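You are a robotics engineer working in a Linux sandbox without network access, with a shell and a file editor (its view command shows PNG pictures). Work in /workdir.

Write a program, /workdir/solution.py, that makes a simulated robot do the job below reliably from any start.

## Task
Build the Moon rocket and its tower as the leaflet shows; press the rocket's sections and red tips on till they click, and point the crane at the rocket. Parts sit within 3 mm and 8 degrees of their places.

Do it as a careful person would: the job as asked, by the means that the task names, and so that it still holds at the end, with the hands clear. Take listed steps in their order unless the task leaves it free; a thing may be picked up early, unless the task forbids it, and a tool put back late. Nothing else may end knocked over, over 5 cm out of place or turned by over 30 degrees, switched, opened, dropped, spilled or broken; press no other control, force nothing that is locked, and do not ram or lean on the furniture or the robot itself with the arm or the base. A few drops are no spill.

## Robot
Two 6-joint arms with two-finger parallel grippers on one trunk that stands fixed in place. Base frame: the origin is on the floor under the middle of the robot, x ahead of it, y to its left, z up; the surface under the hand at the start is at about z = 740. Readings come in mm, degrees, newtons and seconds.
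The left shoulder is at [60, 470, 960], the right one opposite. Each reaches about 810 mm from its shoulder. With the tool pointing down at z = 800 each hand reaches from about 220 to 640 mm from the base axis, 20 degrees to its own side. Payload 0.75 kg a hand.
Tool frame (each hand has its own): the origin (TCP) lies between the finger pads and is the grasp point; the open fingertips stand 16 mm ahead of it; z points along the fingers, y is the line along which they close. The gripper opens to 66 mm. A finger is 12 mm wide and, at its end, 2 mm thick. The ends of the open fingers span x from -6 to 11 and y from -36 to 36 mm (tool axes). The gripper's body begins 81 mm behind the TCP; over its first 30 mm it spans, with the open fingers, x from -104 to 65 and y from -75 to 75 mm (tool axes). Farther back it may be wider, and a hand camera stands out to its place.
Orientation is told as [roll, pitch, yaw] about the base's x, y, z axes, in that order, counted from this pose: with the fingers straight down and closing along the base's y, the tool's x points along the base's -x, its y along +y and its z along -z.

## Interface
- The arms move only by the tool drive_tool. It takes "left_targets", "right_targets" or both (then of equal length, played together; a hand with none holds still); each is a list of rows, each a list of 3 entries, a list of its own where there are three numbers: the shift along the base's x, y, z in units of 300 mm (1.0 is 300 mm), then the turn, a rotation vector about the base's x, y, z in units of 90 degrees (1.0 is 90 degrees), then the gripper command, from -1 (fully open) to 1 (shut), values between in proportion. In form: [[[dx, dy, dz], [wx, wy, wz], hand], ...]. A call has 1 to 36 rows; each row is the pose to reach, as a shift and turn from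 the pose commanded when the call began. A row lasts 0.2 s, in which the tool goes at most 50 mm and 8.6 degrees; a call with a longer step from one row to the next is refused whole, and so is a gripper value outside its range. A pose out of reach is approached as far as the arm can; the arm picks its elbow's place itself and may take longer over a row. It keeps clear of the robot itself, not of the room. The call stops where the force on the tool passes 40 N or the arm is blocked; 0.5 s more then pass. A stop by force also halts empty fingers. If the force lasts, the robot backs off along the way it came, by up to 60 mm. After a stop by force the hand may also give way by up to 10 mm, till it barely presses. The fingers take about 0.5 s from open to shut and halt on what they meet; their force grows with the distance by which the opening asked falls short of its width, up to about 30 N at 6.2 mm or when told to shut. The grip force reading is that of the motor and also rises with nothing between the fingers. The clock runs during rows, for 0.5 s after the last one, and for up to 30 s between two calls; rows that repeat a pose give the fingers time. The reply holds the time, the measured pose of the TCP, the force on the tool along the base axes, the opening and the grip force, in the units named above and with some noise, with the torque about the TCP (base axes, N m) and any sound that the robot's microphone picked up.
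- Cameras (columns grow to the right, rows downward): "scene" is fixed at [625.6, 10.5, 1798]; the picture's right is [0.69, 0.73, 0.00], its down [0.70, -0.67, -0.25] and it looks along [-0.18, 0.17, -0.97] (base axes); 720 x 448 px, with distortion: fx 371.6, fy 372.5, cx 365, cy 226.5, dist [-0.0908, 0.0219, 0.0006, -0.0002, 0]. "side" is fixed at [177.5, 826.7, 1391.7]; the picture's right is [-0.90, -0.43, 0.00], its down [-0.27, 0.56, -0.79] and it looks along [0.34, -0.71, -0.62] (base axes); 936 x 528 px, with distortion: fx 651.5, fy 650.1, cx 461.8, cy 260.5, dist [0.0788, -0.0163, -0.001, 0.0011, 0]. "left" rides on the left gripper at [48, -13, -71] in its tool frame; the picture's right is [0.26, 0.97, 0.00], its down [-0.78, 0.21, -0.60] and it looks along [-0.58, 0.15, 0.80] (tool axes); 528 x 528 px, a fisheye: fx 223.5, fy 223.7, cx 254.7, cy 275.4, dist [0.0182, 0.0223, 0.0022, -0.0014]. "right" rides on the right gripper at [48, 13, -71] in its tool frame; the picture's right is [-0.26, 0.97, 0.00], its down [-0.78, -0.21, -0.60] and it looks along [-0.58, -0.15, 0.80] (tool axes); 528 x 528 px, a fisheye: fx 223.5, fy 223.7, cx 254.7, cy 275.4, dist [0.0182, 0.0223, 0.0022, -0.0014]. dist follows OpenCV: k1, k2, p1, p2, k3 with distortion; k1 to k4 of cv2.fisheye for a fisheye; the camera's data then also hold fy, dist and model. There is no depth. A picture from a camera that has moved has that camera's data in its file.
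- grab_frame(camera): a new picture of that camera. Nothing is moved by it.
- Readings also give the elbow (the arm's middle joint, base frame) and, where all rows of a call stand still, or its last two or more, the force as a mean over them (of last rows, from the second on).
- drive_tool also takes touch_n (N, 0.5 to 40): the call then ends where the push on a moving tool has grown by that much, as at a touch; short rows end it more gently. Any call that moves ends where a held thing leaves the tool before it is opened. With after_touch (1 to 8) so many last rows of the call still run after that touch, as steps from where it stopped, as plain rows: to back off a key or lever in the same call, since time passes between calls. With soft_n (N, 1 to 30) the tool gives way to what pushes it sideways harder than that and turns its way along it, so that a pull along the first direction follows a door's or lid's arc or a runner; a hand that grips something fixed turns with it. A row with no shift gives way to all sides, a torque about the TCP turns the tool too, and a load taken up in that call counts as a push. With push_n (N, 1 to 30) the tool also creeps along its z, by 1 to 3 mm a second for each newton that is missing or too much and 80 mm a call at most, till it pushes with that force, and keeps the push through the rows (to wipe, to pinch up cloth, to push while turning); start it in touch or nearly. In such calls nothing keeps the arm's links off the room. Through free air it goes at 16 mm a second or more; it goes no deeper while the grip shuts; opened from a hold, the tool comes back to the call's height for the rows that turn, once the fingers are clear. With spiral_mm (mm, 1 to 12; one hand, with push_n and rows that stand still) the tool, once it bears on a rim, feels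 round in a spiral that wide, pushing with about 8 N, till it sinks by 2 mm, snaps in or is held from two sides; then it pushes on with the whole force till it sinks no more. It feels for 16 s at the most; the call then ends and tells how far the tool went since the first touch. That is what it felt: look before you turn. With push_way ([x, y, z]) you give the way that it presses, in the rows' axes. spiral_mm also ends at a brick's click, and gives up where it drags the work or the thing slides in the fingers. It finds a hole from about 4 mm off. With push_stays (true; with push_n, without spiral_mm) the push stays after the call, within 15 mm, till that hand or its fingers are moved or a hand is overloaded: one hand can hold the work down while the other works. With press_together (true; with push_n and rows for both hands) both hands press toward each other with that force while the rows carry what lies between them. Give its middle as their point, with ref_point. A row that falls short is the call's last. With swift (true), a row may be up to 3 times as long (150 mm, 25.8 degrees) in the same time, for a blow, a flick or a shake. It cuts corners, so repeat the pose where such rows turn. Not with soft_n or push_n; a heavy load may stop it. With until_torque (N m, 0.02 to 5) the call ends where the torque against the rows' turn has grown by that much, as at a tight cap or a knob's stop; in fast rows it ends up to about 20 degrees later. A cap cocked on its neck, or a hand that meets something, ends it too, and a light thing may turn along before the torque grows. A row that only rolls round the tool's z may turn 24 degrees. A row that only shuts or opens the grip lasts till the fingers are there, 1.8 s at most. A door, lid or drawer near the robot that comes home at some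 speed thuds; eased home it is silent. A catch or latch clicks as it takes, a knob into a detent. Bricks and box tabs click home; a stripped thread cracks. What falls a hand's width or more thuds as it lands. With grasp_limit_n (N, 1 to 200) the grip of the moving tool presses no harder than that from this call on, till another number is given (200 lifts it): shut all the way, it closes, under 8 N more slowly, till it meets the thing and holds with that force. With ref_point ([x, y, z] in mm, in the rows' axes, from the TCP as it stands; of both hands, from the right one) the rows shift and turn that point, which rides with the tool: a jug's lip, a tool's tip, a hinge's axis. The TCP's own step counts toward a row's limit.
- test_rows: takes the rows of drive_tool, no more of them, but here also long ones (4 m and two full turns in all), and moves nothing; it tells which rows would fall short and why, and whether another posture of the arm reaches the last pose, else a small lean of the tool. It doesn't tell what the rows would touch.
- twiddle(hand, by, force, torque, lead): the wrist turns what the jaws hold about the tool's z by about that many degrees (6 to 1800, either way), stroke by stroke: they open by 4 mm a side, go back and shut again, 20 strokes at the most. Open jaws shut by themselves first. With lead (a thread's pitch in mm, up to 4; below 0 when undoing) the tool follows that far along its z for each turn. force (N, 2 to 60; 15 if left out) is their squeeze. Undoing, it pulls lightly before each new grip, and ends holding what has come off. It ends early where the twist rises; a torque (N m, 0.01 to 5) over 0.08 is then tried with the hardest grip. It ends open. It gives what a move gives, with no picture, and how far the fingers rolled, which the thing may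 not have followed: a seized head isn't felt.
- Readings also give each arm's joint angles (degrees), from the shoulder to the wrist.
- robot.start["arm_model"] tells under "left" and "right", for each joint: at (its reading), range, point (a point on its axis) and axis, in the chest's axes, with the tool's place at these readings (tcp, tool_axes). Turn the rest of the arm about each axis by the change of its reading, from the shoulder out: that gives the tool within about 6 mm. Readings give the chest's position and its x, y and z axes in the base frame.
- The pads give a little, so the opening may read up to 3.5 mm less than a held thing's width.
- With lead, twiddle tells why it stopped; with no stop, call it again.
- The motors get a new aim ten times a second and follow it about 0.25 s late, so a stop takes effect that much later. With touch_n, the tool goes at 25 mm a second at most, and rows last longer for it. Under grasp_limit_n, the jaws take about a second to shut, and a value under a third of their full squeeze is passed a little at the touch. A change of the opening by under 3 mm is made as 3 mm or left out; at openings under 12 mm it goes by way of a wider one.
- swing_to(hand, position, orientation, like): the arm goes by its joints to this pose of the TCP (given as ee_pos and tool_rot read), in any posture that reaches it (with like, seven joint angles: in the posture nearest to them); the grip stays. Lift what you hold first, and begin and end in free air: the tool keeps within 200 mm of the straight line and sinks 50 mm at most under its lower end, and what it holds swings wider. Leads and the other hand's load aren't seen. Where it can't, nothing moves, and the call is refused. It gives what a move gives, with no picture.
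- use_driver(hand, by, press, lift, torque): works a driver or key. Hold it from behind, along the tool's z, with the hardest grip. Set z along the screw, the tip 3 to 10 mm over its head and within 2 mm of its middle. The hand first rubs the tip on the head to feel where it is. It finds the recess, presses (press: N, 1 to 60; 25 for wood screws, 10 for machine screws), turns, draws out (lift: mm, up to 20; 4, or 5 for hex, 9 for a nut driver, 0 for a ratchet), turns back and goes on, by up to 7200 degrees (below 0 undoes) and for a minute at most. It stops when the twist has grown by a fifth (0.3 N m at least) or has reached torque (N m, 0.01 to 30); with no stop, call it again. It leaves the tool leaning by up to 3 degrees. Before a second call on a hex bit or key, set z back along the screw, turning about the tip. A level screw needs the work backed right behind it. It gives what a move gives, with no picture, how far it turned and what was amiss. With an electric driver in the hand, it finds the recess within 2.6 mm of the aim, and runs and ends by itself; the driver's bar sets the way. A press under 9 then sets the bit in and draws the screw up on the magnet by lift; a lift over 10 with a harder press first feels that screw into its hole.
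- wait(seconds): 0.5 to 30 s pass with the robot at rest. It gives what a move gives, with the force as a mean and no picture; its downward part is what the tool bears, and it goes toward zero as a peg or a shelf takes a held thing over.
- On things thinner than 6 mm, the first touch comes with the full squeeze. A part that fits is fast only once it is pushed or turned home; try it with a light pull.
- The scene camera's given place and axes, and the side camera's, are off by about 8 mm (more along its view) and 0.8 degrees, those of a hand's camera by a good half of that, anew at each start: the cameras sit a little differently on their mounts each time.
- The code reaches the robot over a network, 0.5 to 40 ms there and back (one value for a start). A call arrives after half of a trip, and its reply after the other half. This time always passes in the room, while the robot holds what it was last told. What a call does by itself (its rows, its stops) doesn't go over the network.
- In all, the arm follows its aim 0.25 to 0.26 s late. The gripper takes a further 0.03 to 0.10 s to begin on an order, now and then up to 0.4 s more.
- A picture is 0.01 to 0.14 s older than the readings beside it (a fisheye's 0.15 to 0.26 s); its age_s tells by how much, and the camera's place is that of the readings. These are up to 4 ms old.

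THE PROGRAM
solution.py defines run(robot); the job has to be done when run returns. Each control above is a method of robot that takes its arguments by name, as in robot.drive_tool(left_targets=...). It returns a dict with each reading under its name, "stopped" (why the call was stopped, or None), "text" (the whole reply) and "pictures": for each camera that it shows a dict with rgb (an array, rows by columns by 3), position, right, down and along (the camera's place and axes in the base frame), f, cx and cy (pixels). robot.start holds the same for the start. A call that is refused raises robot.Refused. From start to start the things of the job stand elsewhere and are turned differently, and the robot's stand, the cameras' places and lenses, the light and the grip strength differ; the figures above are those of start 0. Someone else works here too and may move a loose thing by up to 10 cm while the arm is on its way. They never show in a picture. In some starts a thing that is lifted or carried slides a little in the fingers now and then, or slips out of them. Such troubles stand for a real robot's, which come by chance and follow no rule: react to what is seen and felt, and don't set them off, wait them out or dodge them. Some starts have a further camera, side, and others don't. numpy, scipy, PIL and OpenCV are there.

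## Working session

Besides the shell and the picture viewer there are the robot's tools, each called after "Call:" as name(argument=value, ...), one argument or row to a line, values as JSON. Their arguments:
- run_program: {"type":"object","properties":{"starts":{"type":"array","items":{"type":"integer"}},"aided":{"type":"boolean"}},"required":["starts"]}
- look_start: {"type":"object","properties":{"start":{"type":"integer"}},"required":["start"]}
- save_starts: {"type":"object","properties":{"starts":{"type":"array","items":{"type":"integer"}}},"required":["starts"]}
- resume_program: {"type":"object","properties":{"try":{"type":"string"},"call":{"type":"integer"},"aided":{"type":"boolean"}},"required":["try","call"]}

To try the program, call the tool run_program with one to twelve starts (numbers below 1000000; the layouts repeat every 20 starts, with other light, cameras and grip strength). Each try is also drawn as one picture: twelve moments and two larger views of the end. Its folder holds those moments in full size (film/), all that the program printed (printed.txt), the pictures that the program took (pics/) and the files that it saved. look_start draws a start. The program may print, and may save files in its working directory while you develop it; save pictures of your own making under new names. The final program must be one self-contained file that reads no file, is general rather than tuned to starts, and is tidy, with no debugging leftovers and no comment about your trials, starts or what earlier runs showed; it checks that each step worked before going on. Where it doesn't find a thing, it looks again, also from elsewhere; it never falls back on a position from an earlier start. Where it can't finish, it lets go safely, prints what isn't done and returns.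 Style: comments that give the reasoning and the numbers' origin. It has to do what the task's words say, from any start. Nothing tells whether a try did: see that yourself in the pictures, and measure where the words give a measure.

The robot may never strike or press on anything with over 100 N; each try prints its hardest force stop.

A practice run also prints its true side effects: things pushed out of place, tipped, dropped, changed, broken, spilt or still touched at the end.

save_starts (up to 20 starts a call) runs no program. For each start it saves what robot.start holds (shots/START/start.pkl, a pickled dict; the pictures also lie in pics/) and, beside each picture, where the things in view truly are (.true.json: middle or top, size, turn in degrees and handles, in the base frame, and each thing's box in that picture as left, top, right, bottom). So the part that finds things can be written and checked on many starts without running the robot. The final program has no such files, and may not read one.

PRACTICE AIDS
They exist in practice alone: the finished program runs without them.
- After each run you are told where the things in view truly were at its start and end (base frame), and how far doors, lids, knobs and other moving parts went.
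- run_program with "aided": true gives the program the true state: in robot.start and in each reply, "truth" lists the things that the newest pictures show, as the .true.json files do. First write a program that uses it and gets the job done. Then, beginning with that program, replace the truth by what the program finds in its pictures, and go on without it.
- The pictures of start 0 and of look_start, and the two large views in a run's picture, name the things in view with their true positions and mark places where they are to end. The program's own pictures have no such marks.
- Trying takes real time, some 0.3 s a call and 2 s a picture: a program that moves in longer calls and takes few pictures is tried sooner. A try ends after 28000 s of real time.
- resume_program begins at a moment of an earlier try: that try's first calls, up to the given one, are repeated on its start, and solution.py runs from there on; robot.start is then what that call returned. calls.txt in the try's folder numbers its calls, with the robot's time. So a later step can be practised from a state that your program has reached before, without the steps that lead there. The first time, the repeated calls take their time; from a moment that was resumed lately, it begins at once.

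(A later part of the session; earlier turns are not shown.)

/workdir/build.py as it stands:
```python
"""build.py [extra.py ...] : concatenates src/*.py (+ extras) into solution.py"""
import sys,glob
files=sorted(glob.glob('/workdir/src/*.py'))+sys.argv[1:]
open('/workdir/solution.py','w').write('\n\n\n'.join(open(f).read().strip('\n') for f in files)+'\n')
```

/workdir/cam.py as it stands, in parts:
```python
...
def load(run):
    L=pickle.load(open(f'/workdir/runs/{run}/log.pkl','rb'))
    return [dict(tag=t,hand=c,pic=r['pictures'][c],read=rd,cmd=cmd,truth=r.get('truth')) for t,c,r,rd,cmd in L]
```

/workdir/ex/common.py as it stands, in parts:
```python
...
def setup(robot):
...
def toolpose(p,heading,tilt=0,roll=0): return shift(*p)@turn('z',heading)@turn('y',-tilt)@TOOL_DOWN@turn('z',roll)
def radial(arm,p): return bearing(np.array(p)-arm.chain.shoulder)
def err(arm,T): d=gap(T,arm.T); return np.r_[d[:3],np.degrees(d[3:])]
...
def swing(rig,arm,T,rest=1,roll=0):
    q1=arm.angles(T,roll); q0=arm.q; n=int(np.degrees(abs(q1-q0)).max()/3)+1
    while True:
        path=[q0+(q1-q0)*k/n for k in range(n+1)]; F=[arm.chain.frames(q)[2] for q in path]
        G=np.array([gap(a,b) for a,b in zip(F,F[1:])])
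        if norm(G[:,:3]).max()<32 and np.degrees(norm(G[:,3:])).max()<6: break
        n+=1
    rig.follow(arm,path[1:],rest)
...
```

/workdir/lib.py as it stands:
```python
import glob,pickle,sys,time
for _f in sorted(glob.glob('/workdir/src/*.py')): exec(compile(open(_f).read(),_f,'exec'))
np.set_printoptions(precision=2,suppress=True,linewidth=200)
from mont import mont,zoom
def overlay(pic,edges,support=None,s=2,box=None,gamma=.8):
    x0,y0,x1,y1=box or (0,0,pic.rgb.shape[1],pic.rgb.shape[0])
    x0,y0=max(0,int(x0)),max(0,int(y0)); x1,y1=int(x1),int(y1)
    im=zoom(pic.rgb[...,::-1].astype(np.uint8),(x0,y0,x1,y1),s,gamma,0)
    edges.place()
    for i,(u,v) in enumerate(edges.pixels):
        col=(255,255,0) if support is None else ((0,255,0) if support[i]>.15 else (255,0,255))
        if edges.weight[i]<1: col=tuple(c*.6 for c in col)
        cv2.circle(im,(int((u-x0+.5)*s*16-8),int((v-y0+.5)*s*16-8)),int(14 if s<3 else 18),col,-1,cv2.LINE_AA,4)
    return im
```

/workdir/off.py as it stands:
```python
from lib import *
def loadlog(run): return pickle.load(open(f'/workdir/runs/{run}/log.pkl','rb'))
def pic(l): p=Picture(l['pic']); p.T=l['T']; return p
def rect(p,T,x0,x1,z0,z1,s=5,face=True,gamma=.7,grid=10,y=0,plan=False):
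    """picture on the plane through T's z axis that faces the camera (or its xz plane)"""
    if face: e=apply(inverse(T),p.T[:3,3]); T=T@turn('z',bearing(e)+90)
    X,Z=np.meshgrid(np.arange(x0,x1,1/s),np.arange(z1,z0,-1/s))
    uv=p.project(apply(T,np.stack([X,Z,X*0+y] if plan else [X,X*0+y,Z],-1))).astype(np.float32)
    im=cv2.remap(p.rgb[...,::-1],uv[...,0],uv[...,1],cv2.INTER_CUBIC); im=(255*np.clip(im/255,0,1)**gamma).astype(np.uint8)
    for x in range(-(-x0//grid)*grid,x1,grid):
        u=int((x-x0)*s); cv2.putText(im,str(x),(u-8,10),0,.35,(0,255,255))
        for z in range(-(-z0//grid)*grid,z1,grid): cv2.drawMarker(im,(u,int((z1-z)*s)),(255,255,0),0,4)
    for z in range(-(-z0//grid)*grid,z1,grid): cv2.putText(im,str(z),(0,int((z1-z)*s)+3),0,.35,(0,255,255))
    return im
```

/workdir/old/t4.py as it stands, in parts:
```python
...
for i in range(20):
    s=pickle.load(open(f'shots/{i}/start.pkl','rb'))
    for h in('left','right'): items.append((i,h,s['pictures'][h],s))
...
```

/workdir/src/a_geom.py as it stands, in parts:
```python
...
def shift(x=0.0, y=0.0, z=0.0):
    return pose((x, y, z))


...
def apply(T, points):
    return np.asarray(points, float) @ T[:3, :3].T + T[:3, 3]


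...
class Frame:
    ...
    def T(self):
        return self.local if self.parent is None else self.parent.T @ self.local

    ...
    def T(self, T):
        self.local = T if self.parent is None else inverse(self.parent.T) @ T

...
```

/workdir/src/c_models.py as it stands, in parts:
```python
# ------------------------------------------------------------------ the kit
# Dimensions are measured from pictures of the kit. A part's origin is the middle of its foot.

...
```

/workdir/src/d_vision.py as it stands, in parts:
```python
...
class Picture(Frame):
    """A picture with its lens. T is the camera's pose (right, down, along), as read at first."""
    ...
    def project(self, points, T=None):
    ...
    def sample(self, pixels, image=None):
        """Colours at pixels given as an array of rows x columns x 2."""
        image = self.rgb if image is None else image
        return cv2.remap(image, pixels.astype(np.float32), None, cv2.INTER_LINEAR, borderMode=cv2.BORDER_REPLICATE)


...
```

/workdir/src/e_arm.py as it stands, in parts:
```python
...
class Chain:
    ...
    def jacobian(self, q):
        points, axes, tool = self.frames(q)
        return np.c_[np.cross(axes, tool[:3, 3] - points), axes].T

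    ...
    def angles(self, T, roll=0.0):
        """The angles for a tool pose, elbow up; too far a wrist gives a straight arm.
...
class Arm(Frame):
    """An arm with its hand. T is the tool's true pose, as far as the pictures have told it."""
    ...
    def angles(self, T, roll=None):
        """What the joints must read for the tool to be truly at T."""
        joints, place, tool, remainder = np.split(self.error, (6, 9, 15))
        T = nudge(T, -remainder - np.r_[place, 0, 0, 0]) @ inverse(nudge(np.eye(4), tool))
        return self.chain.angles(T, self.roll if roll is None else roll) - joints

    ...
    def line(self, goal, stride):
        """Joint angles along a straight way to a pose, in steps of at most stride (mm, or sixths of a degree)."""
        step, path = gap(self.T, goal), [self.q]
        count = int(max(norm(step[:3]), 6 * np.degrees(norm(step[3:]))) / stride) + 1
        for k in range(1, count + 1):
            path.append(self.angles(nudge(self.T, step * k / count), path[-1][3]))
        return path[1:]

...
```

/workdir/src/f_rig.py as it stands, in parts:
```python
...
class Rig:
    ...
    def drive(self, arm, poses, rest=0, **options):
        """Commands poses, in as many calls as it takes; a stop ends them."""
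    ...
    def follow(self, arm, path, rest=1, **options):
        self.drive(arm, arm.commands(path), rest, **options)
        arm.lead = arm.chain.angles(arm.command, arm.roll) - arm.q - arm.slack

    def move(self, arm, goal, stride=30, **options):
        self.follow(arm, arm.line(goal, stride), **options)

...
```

```bash
cd /workdir; cat > ex/aim.py <<'E'
def run(robot):
    rig=setup(robot); L,R=rig.arms; pad=rig.pad; arm=L
    Arm.PLAY=np.radians([.33,.7,.45,.2,.2,.3])
    rig.move(R,toolpose((300,-400,1000),0))
    c=pad.T[:3,3]; h=radial(arm,c); rng=np.random.default_rng(0)
    for mode,BACK in (('old',0),('uni',(.25,.5,.5,.6,.6,.6)),('uni3',(.25,.5,.5,0,0,0))):
        E=[];Q=[]
        for k in range(8):
            G=toolpose(apply(pad.T,(0,0,130))+rng.normal(size=3)*(25,25,15),h+rng.uniform(-25,25),rng.uniform(0,20))
            swing(rig,arm,shift(0,0,25)@G); e=[];qe=[]
            G=shift(*rng.normal(size=3))@G
            for it in range(4):
                if mode=='old': rig.move(arm,G,stride=6)
                else:
                    q=arm.angles(G); away=arm.angles(shift(0,0,5)@G)-q
                    if it==0: sg=np.sign(away)
                    away=sg*np.maximum(abs(away),np.radians(BACK))
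                    if mode=='uni3' and it:
                        # hold the wrist joints, correct with the first three
                        J=arm.chain.jacobian(arm.q); q=arm.q+np.r_[np.linalg.solve(J[:3,:3],G[:3,3]-arm.T[:3,3]),0,0,0]; away[3:]=0
                    pre=arm.line(shift(0,0,8)@G,8) if it==0 else []
                    rig.follow(arm,pre+[q+away*s for s in (1,1,.6,.3,.1,0)],rest=1)
                e.append(err(arm,G)); qe.append(np.degrees(arm.q-arm.angles(G)))
            robot.grab_frame(camera='left'); rig.drive(arm,[arm.command],5); e.append(err(arm,G))
            G2=shift(0,0,-5)@G; rig.move(arm,G2,stride=1.5); e.append(err(arm,G2)); qe.append(np.degrees(arm.q-arm.angles(G2)))
            E.append(e); Q.append(qe)
        print(mode,'\n',np.sqrt(np.mean(np.square(E),0))[:,:3].T,'\n',np.sqrt(np.mean(np.square(Q),0))[[0,1,3,4]])
E
python build.py ex/common.py ex/aim.py
```

```text
(no output)
```

Call:
run_program(
  starts=[22],
  aided=true,
)

```text
start 22: the program ran to its end; ended at 314 s after 193 calls; force stops 0; side effects: none; picture: runs/011_start22/film.png
truly, at the start (base frame, mm): launch pad middle [420.0, 47.0, 758.0], turned 136.0 degrees; tail section middle [390.0, 395.0, 765.0], turned -93.0 degrees; red tail fin middle [282.0, 389.0, 761.0], turned -93.0 degrees; red tail fin middle [277.0, 294.0, 761.0], turned -93.0 degrees; red tail fin middle [324.0, 387.0, 761.0], turned -93.0 degrees; red tail fin middle [319.0, 292.0, 761.0], turned -93.0 degrees; strap-on booster middle [482.0, 316.0, 797.0], turned -93.0 degrees; tower section middle [485.0, -230.0, 800.0], turned -90.0 degrees; strap-on booster middle [479.0, 256.0, 797.0], turned -93.0 degrees; tower section middle [485.0, -290.0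, 800.0], turned -90.0 degrees; yellow crane middle [395.0, -282.0, 759.0], turned -38.0 degrees; first stage middle [482.0, 391.0, 788.0], turned -93.0 degrees; black interstage ring middle [298.0, -153.0, 756.0], turned -90.0 degrees; second stage middle [482.0, -153.0, 776.0], turned -90.0 degrees; third stage middle [390.0, -145.0, 767.0], turned -90.0 degrees; silver capsule middle [298.0, -227.0, 761.0], turned -90.0 degrees
truly, at the end (base frame, mm): launch pad middle [420.0, 47.0, 758.0], turned 136.0 degrees; tail section middle [390.0, 395.0, 765.0], turned -93.0 degrees; red tail fin middle [282.0, 389.0, 761.0], turned -93.0 degrees; red tail fin middle [277.0, 294.0, 761.0], turned -93.0 degrees; red tail fin middle [324.0, 387.0, 761.0], turned -93.0 degrees; red tail fin middle [319.0, 292.0, 761.0], turned -93.0 degrees; strap-on booster middle [482.0, 316.0, 797.0], turned -93.0 degrees; tower section middle [485.0, -230.0, 800.0], turned -90.0 degrees; strap-on booster middle [479.0, 256.0, 797.0], turned -93.0 degrees; tower section middle [485.0, -290.0, 800.0], turned -90.0 degrees; yellow crane middle [395.0, -282.0, 759.0], turned -38.0 degrees; first stage middle [482.0, 391.0, 788.0], turned -93.0 degrees; black interstage ring middle [298.0, -153.0, 756.0], turned -90.0 degrees; second stage middle [482.0, -153.0, 776.0], turned -90.0 degrees; third stage middle [390.0, -145.0, 767.0], turned -90.0 degrees; silver capsule middle [298.0, -227.0, 761.0], turned -90.0 degrees
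left mount [-3.66  3.06  3.4   0.    0.01 -0.  ] (np.float64(0.9706916764361077), np.float64(170.60000000000002))
right mount [-1.   -4.3   1.4   0.01  0.01 -0.  ] (np.float64(0.8878725287695486), np.float64(169.45000000000002))
old 
 [[1.42 1.43 1.58 1.61 1.76 0.82]
 [1.12 0.77 0.73 1.02 1.05 0.88]
 [0.82 1.31 1.95 1.94 2.15 1.55]] 
 [[0.15 0.18 0.38 0.17 0.3  0.21]
 [0.14 0.14 0.34 0.18 0.39 0.34]
 [0.21 0.06 0.34 0.3  0.36 0.31]
 [0.12 0.13 0.25 0.2  0.28 0.31]]
uni 
 [[1.4  1.44 1.48 1.68 1.77 1.36]
 [0.86 1.46 1.4  1.59 1.58 1.6 ]
 [1.49 0.92 0.65 0.75 0.82 0.64]] 
 [[0.13 0.24 0.35 0.14 0.29 0.21]
 [0.2  0.15 0.23 0.17 0.22 0.21]
 [0.21 0.11 0.22 0.17 0.2  0.19]
 [0.23 0.12 0.24 0.29 0.31 0.25]]
uni3 
 [[1.49 1.39 1.86 2.45 2.41 1.75]
 [1.4  1.47 1.8  1.82 1.92 1.38]
 [1.75 1.86 2.   1.62 1.39 0.91]] 
 [[0.17 0.28 0.44 0.19 0.37 0.42]
 [0.18 0.23 0.32 0.16 0.44 0.38]
 [0.29 0.2  0.31 0.2  0.4  0.29]
 [0.21 0.13 0.2  0.18 0.33 0.37]]
```

```bash
cd /workdir
cat mont.py; python - <<'E'
from off import *
ims=[]
for i in range(20):
    s=pickle.load(open(f'shots/{i}/start.pkl','rb')); p=Picture(s['pictures']['scene'])
    X,Y=np.meshgrid(np.arange(1050,150,-3.),np.arange(750,-600,-3.),indexing='ij')
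    uv=p.project(np.stack([X,Y,X*0+740],-1)); im=p.sample(uv)[...,::-1].astype(np.uint8).copy()
    for x in range(200,1050,100): cv2.line(im,(0,int((1050-x)/3)),(8,int((1050-x)/3)),(255,0,0)); cv2.putText(im,str(x),(8,int((1050-x)/3)+3),0,.3,(255,0,0))
    cv2.putText(im,str(i),(200,20),0,.6,(0,0,255),2); ims.append(im)
cv2.imwrite('v/a.png',np.vstack([np.hstack(ims[k:k+4]) for k in range(0,20,4)]))
E
```

```text
import sys,cv2,numpy as np
def mont(files,out,cols=3,scale=1,crop=None):
    ims=[cv2.imread(f) if isinstance(f,str) else f for f in files]
    if crop: ims=[im[crop[1]:crop[3],crop[0]:crop[2]] for im in ims]
    if scale!=1: ims=[cv2.resize(im,None,fx=scale,fy=scale,interpolation=cv2.INTER_CUBIC if scale>1 else cv2.INTER_AREA) for im in ims]
    H=max(im.shape[0] for im in ims); W=max(im.shape[1] for im in ims)
    ims=[cv2.copyMakeBorder(im,0,H-im.shape[0],0,W-im.shape[1],0) for im in ims]
    while len(ims)%cols: ims.append(ims[0]*0)
    cv2.imwrite(out,np.vstack([np.hstack(ims[i:i+cols]) for i in range(0,len(ims),cols)]))
def zoom(im,box,s,gamma=1,grid=20):
    x0,y0,x1,y1=box
    im=(255*(im/255.)**gamma).astype(np.uint8)
    z=cv2.resize(np.ascontiguousarray(im[y0:y1,x0:x1]),None,fx=s,fy=s,interpolation=cv2.INTER_CUBIC)
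    if grid:
        for x in range(-(-x0//grid)*grid,x1,grid):
            u=int((x-x0+.5)*s); cv2.line(z,(u,0),(u,8),(0,255,255)); cv2.putText(z,str(x),(u-10,20),0,.35,(0,255,255))
            for y in range(-(-y0//grid)*grid,y1,grid): cv2.circle(z,(u,int((y-y0+.5)*s)),1,(255,255,0))
        for y in range(-(-y0//grid)*grid,y1,grid):
            v=int((y-y0+.5)*s); cv2.putText(z,str(y),(0,v+3),0,.35,(0,255,255))
    return z
```

View /workdir/v/a.png

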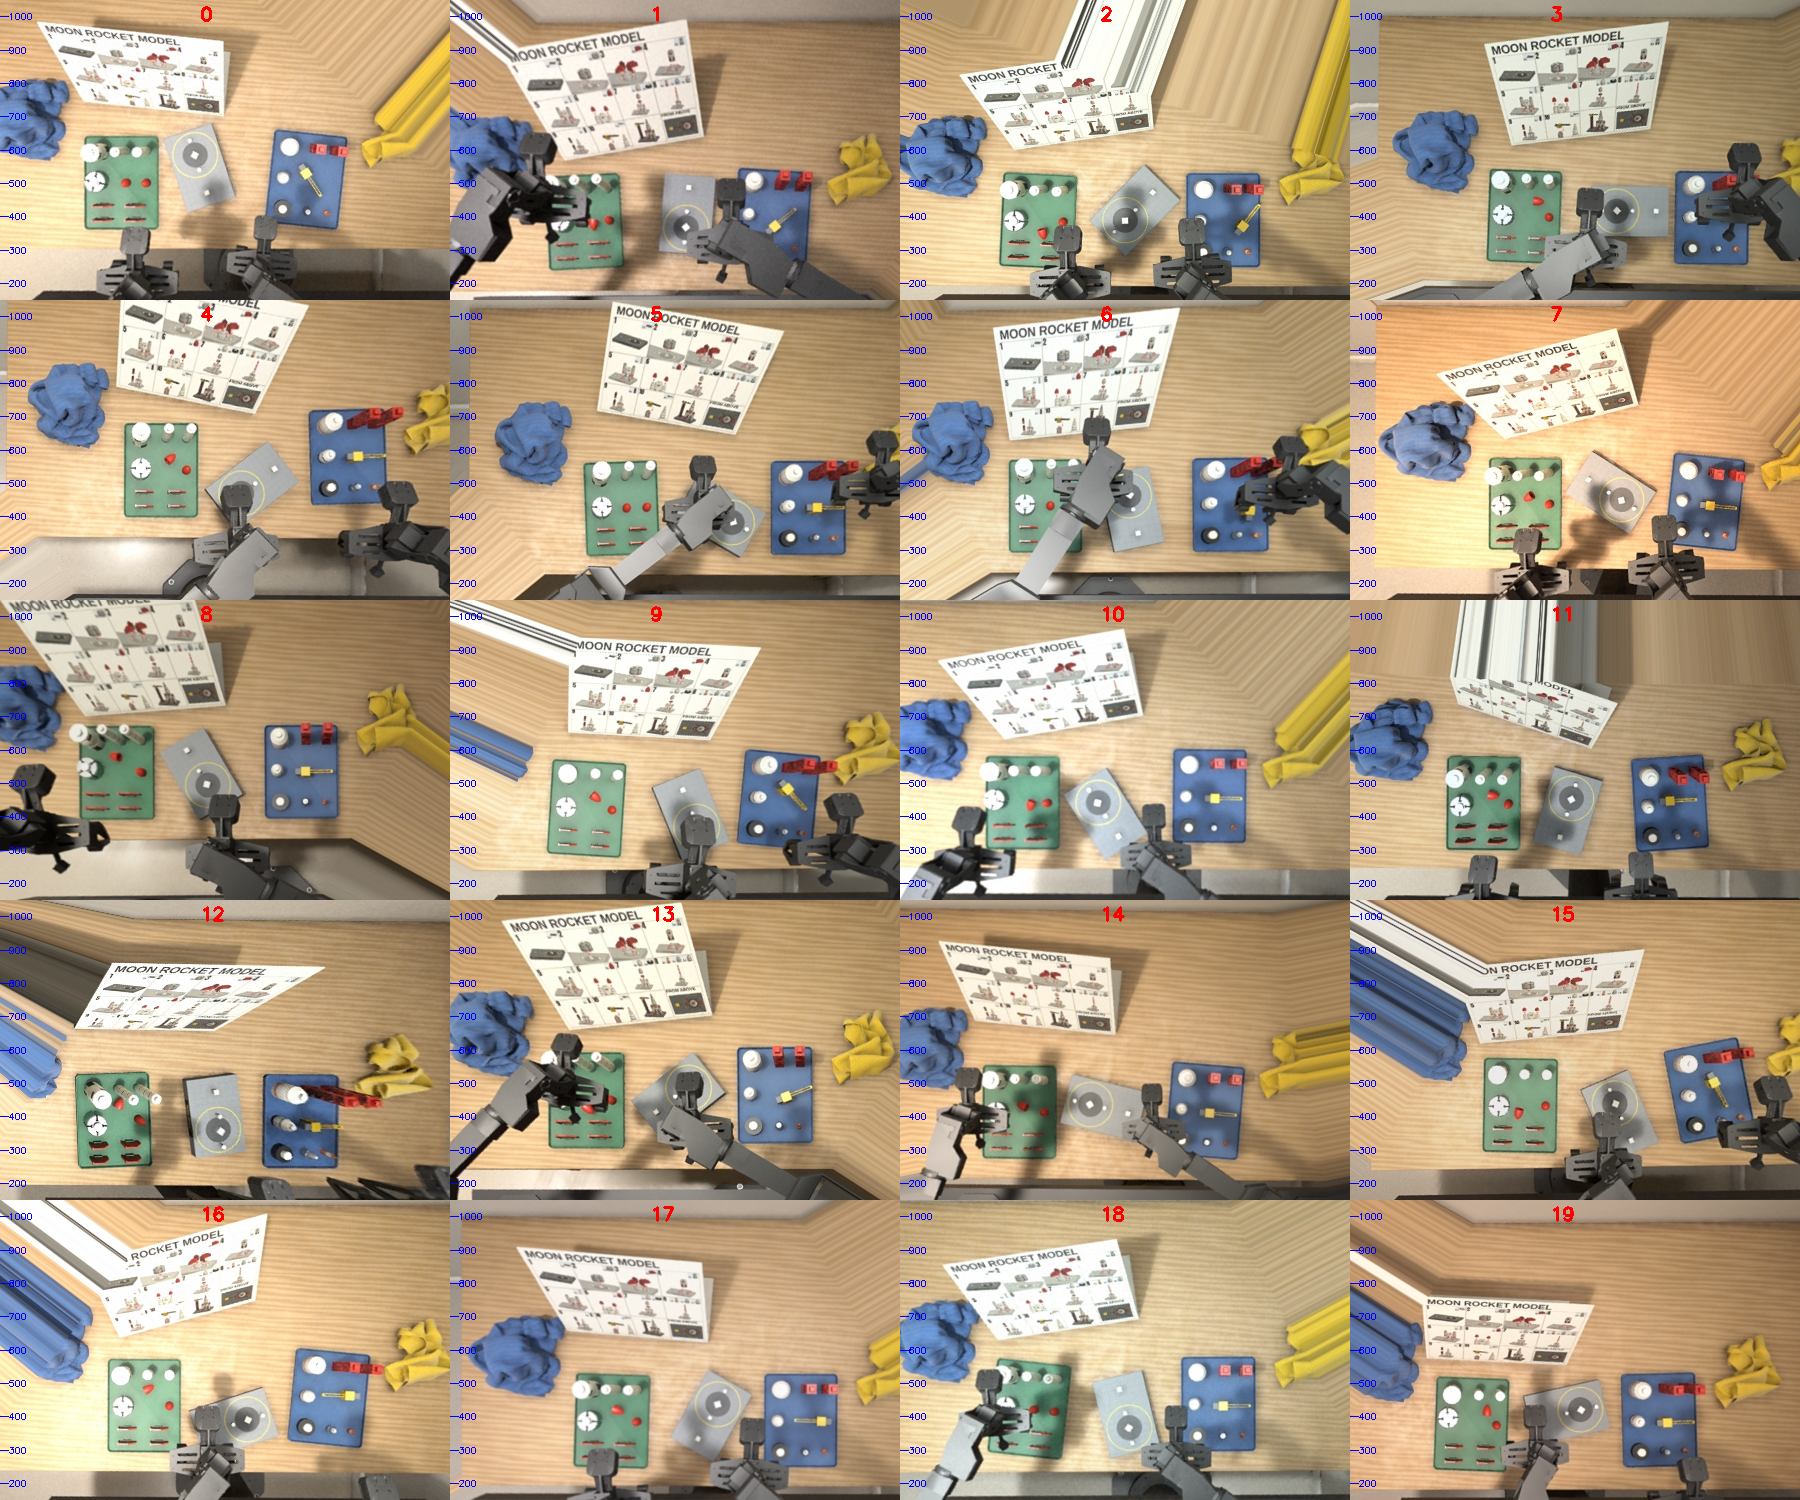

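```bash
cd /workdir; python - <<'E'
from off import *
for i in range(20):
    s=pickle.load(open(f'shots/{i}/start.pkl','rb'))
    print(i,s['left_joint angles'],s['right_joint angles'],np.round(s['left_ee_pos']),np.round(s['right_ee_pos']),np.round(s['pictures']['scene']['position']),'side' in s['pictures'])
s=pickle.load(open(f'shots/0/start.pkl','rb'))
A=Picture(s['pictures']['side']); B=Picture(s['pictures']['scene'])
for a,b in (((4,190),(587,250)),((283,68),(459,385)),((375,237),(425,338)),((167,402),(513,243))):
    r=least_squares(lambda X:np.r_[A.project(X)-a,(B.project(X)-b)*.2],[800,200,800]); print(r.x,r.fun)
E
```

```text
0 [39.9, 4.7, 0.0, 87.6, 0.0, 89.0, 39.7] [56.8, 38.9, 0.0, 51.6, 0.1, 91.0, 56.3] [ 351.  227. 1042.] [349. -26. 954.] [ 626.   10. 1798.] True
1 [39.3, 2.6, 0.0, 82.2, 0.0, 96.5, 39.0] [60.8, 17.9, 0.0, 64.7, 0.1, 98.6, 60.3] [ 344.  237. 1084.] [ 276.  -84. 1066.] [ 212.  -62. 1760.] True
2 [50.6, 10.1, 0.0, 83.1, 0.1, 88.1, 50.5] [53.8, 25.4, 0.0, 63.3, 0.1, 92.7, 53.4] [ 318.  156. 1029.] [ 342.  -84. 1013.] [ 538.   13. 1766.] True
3 [60.9, 19.5, 0.0, 63.5, 0.0, 98.2, 60.7] [41.2, 9.5, 0.0, 80.3, 0.0, 91.5, 40.8] [ 279.   77. 1060.] [ 364. -204. 1048.] [ 288.  100. 1781.] True
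4 [50.1, 7.0, 0.0, 83.3, 0.0, 91.0, 50.0] [52.4, 18.8, 0.0, 71.2, 0.0, 91.4, 52.0] [ 311.  170. 1049.] [ 334. -115. 1025.] [ 360.  350. 1758.] True
5 [52.2, 18.5, 0.0, 68.4, 0.0, 94.4, 52.0] [32.5, 7.3, 0.0, 84.5, 0.0, 89.5, 32.2] [ 334.  117. 1042.] [ 391. -259. 1041.] [ 129.  381. 2087.] True
6 [32.5, 10.6, 0.0, 83.9, 0.1, 86.6, 32.3] [44.6, 23.6, 0.0, 77.1, 0.0, 80.6, 44.3] [ 404.  250. 1021.] [ 391. -144.  956.] [ 238.  350. 1744.] True
7 [53.6, 24.9, 0.0, 68.9, 0.0, 87.5, 53.3] [42.5, 14.7, 0.0, 80.6, 0.0, 86.0, 42.2] [342.  87. 988.] [ 376. -181. 1008.] [ 634. -164. 1733.] True
8 [38.5, -0.9, 0.0, 86.2, 0.1, 95.8, 38.4] [62.4, 28.2, 0.0, 53.4, 0.1, 99.7, 62.0] [ 334.  252. 1086.] [ 285.  -39. 1040.] [ 306. -179. 1722.] True
9 [49.5, 2.5, 0.0, 82.0, 0.0, 96.7, 49.3] [52.3, 18.5, 0.0, 74.5, 0.0, 88.3, 52.0] [ 299.  191. 1086.] [ 333. -116. 1010.] [ 427.  379. 1759.] True
10 [26.7, -5.7, 0.0, 105.3, 0.1, 81.4, 26.5] [57.0, 39.9, 0.0, 49.9, 0.0, 91.7, 56.5] [ 347.  326. 1015.] [350. -23. 954.] [ 531.  -45. 1762.] True
11 [39.6, 3.9, 0.0, 92.7, 0.1, 84.5, 39.5] [54.0, 26.1, 0.0, 68.5, 0.1, 86.7, 53.6] [ 348.  231. 1020.] [342. -82. 980.] [ 770.   59. 1775.] True
12 [30.1, -3.1, 0.0, 107.8, 0.0, 76.5, 29.9] [56.3, 36.5, 0.0, 55.7, 0.1, 89.2, 55.9] [345. 305. 987.] [349. -36. 954.] [ 732.  732. 1497.] True
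13 [41.9, 12.7, 0.0, 82.5, 0.0, 86.1, 41.6] [60.7, 17.5, 0.0, 67.2, 0.1, 96.6, 60.4] [ 372.  191. 1013.] [ 276.  -85. 1056.] [ 133. -324. 2050.] True
14 [17.3, -3.3, 0.0, 95.7, 0.0, 88.7, 17.1] [56.8, 38.7, 0.0, 52.0, 0.1, 90.8, 56.2] [ 383.  370. 1050.] [350. -28. 954.] [ 424.  -60. 2189.] True
15 [54.4, 28.6, 0.0, 62.0, 0.1, 90.8, 54.1] [34.9, 13.2, 0.0, 80.2, 0.0, 88.0, 34.7] [346.  71. 993.] [ 406. -229. 1021.] [ 557.  196. 1756.] True
16 [42.2, 14.5, 0.0, 86.0, 0.0, 80.7, 41.9] [60.8, 18.5, 0.0, 60.7, 0.0, 101.8, 60.5] [374. 186. 981.] [ 276.  -84. 1082.] [ 572.  251. 1740.] True
17 [60.1, 13.6, 0.0, 69.5, 0.1, 98.3, 59.8] [50.7, 9.7, 0.0, 80.5, 0.0, 91.0, 50.4] [ 270.  105. 1074.] [ 317. -157. 1045.] [ 490. -145. 1836.] True
18 [26.8, 7.3, 0.0, 89.7, 0.1, 84.2, 26.8] [52.7, 20.2, 0.0, 68.6, 0.1, 92.5, 52.2] [ 408.  293. 1014.] [ 336. -108. 1028.] [ 476. -131. 2124.] True
19 [33.2, 4.4, 0.0, 95.0, 0.1, 81.8, 33.0] [62.2, 30.4, 0.0, 41.0, 0.1, 110.0, 61.8] [ 373.  265. 1006.] [ 285.  -43. 1085.] [ 588.  431. 2109.] True
[ 873.4   490.39 1010.47] [ 0.16  0.05  2.09 -0.27]
[849.35  59.19 995.77] [-0.05 -0.   -0.32 -0.05]
[712.71  60.52 717.15] [-0.66 -0.01 -5.18 -1.29]
[764.56 485.28 714.77] [-0.04 -0.01 -0.43 -0.02]
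```

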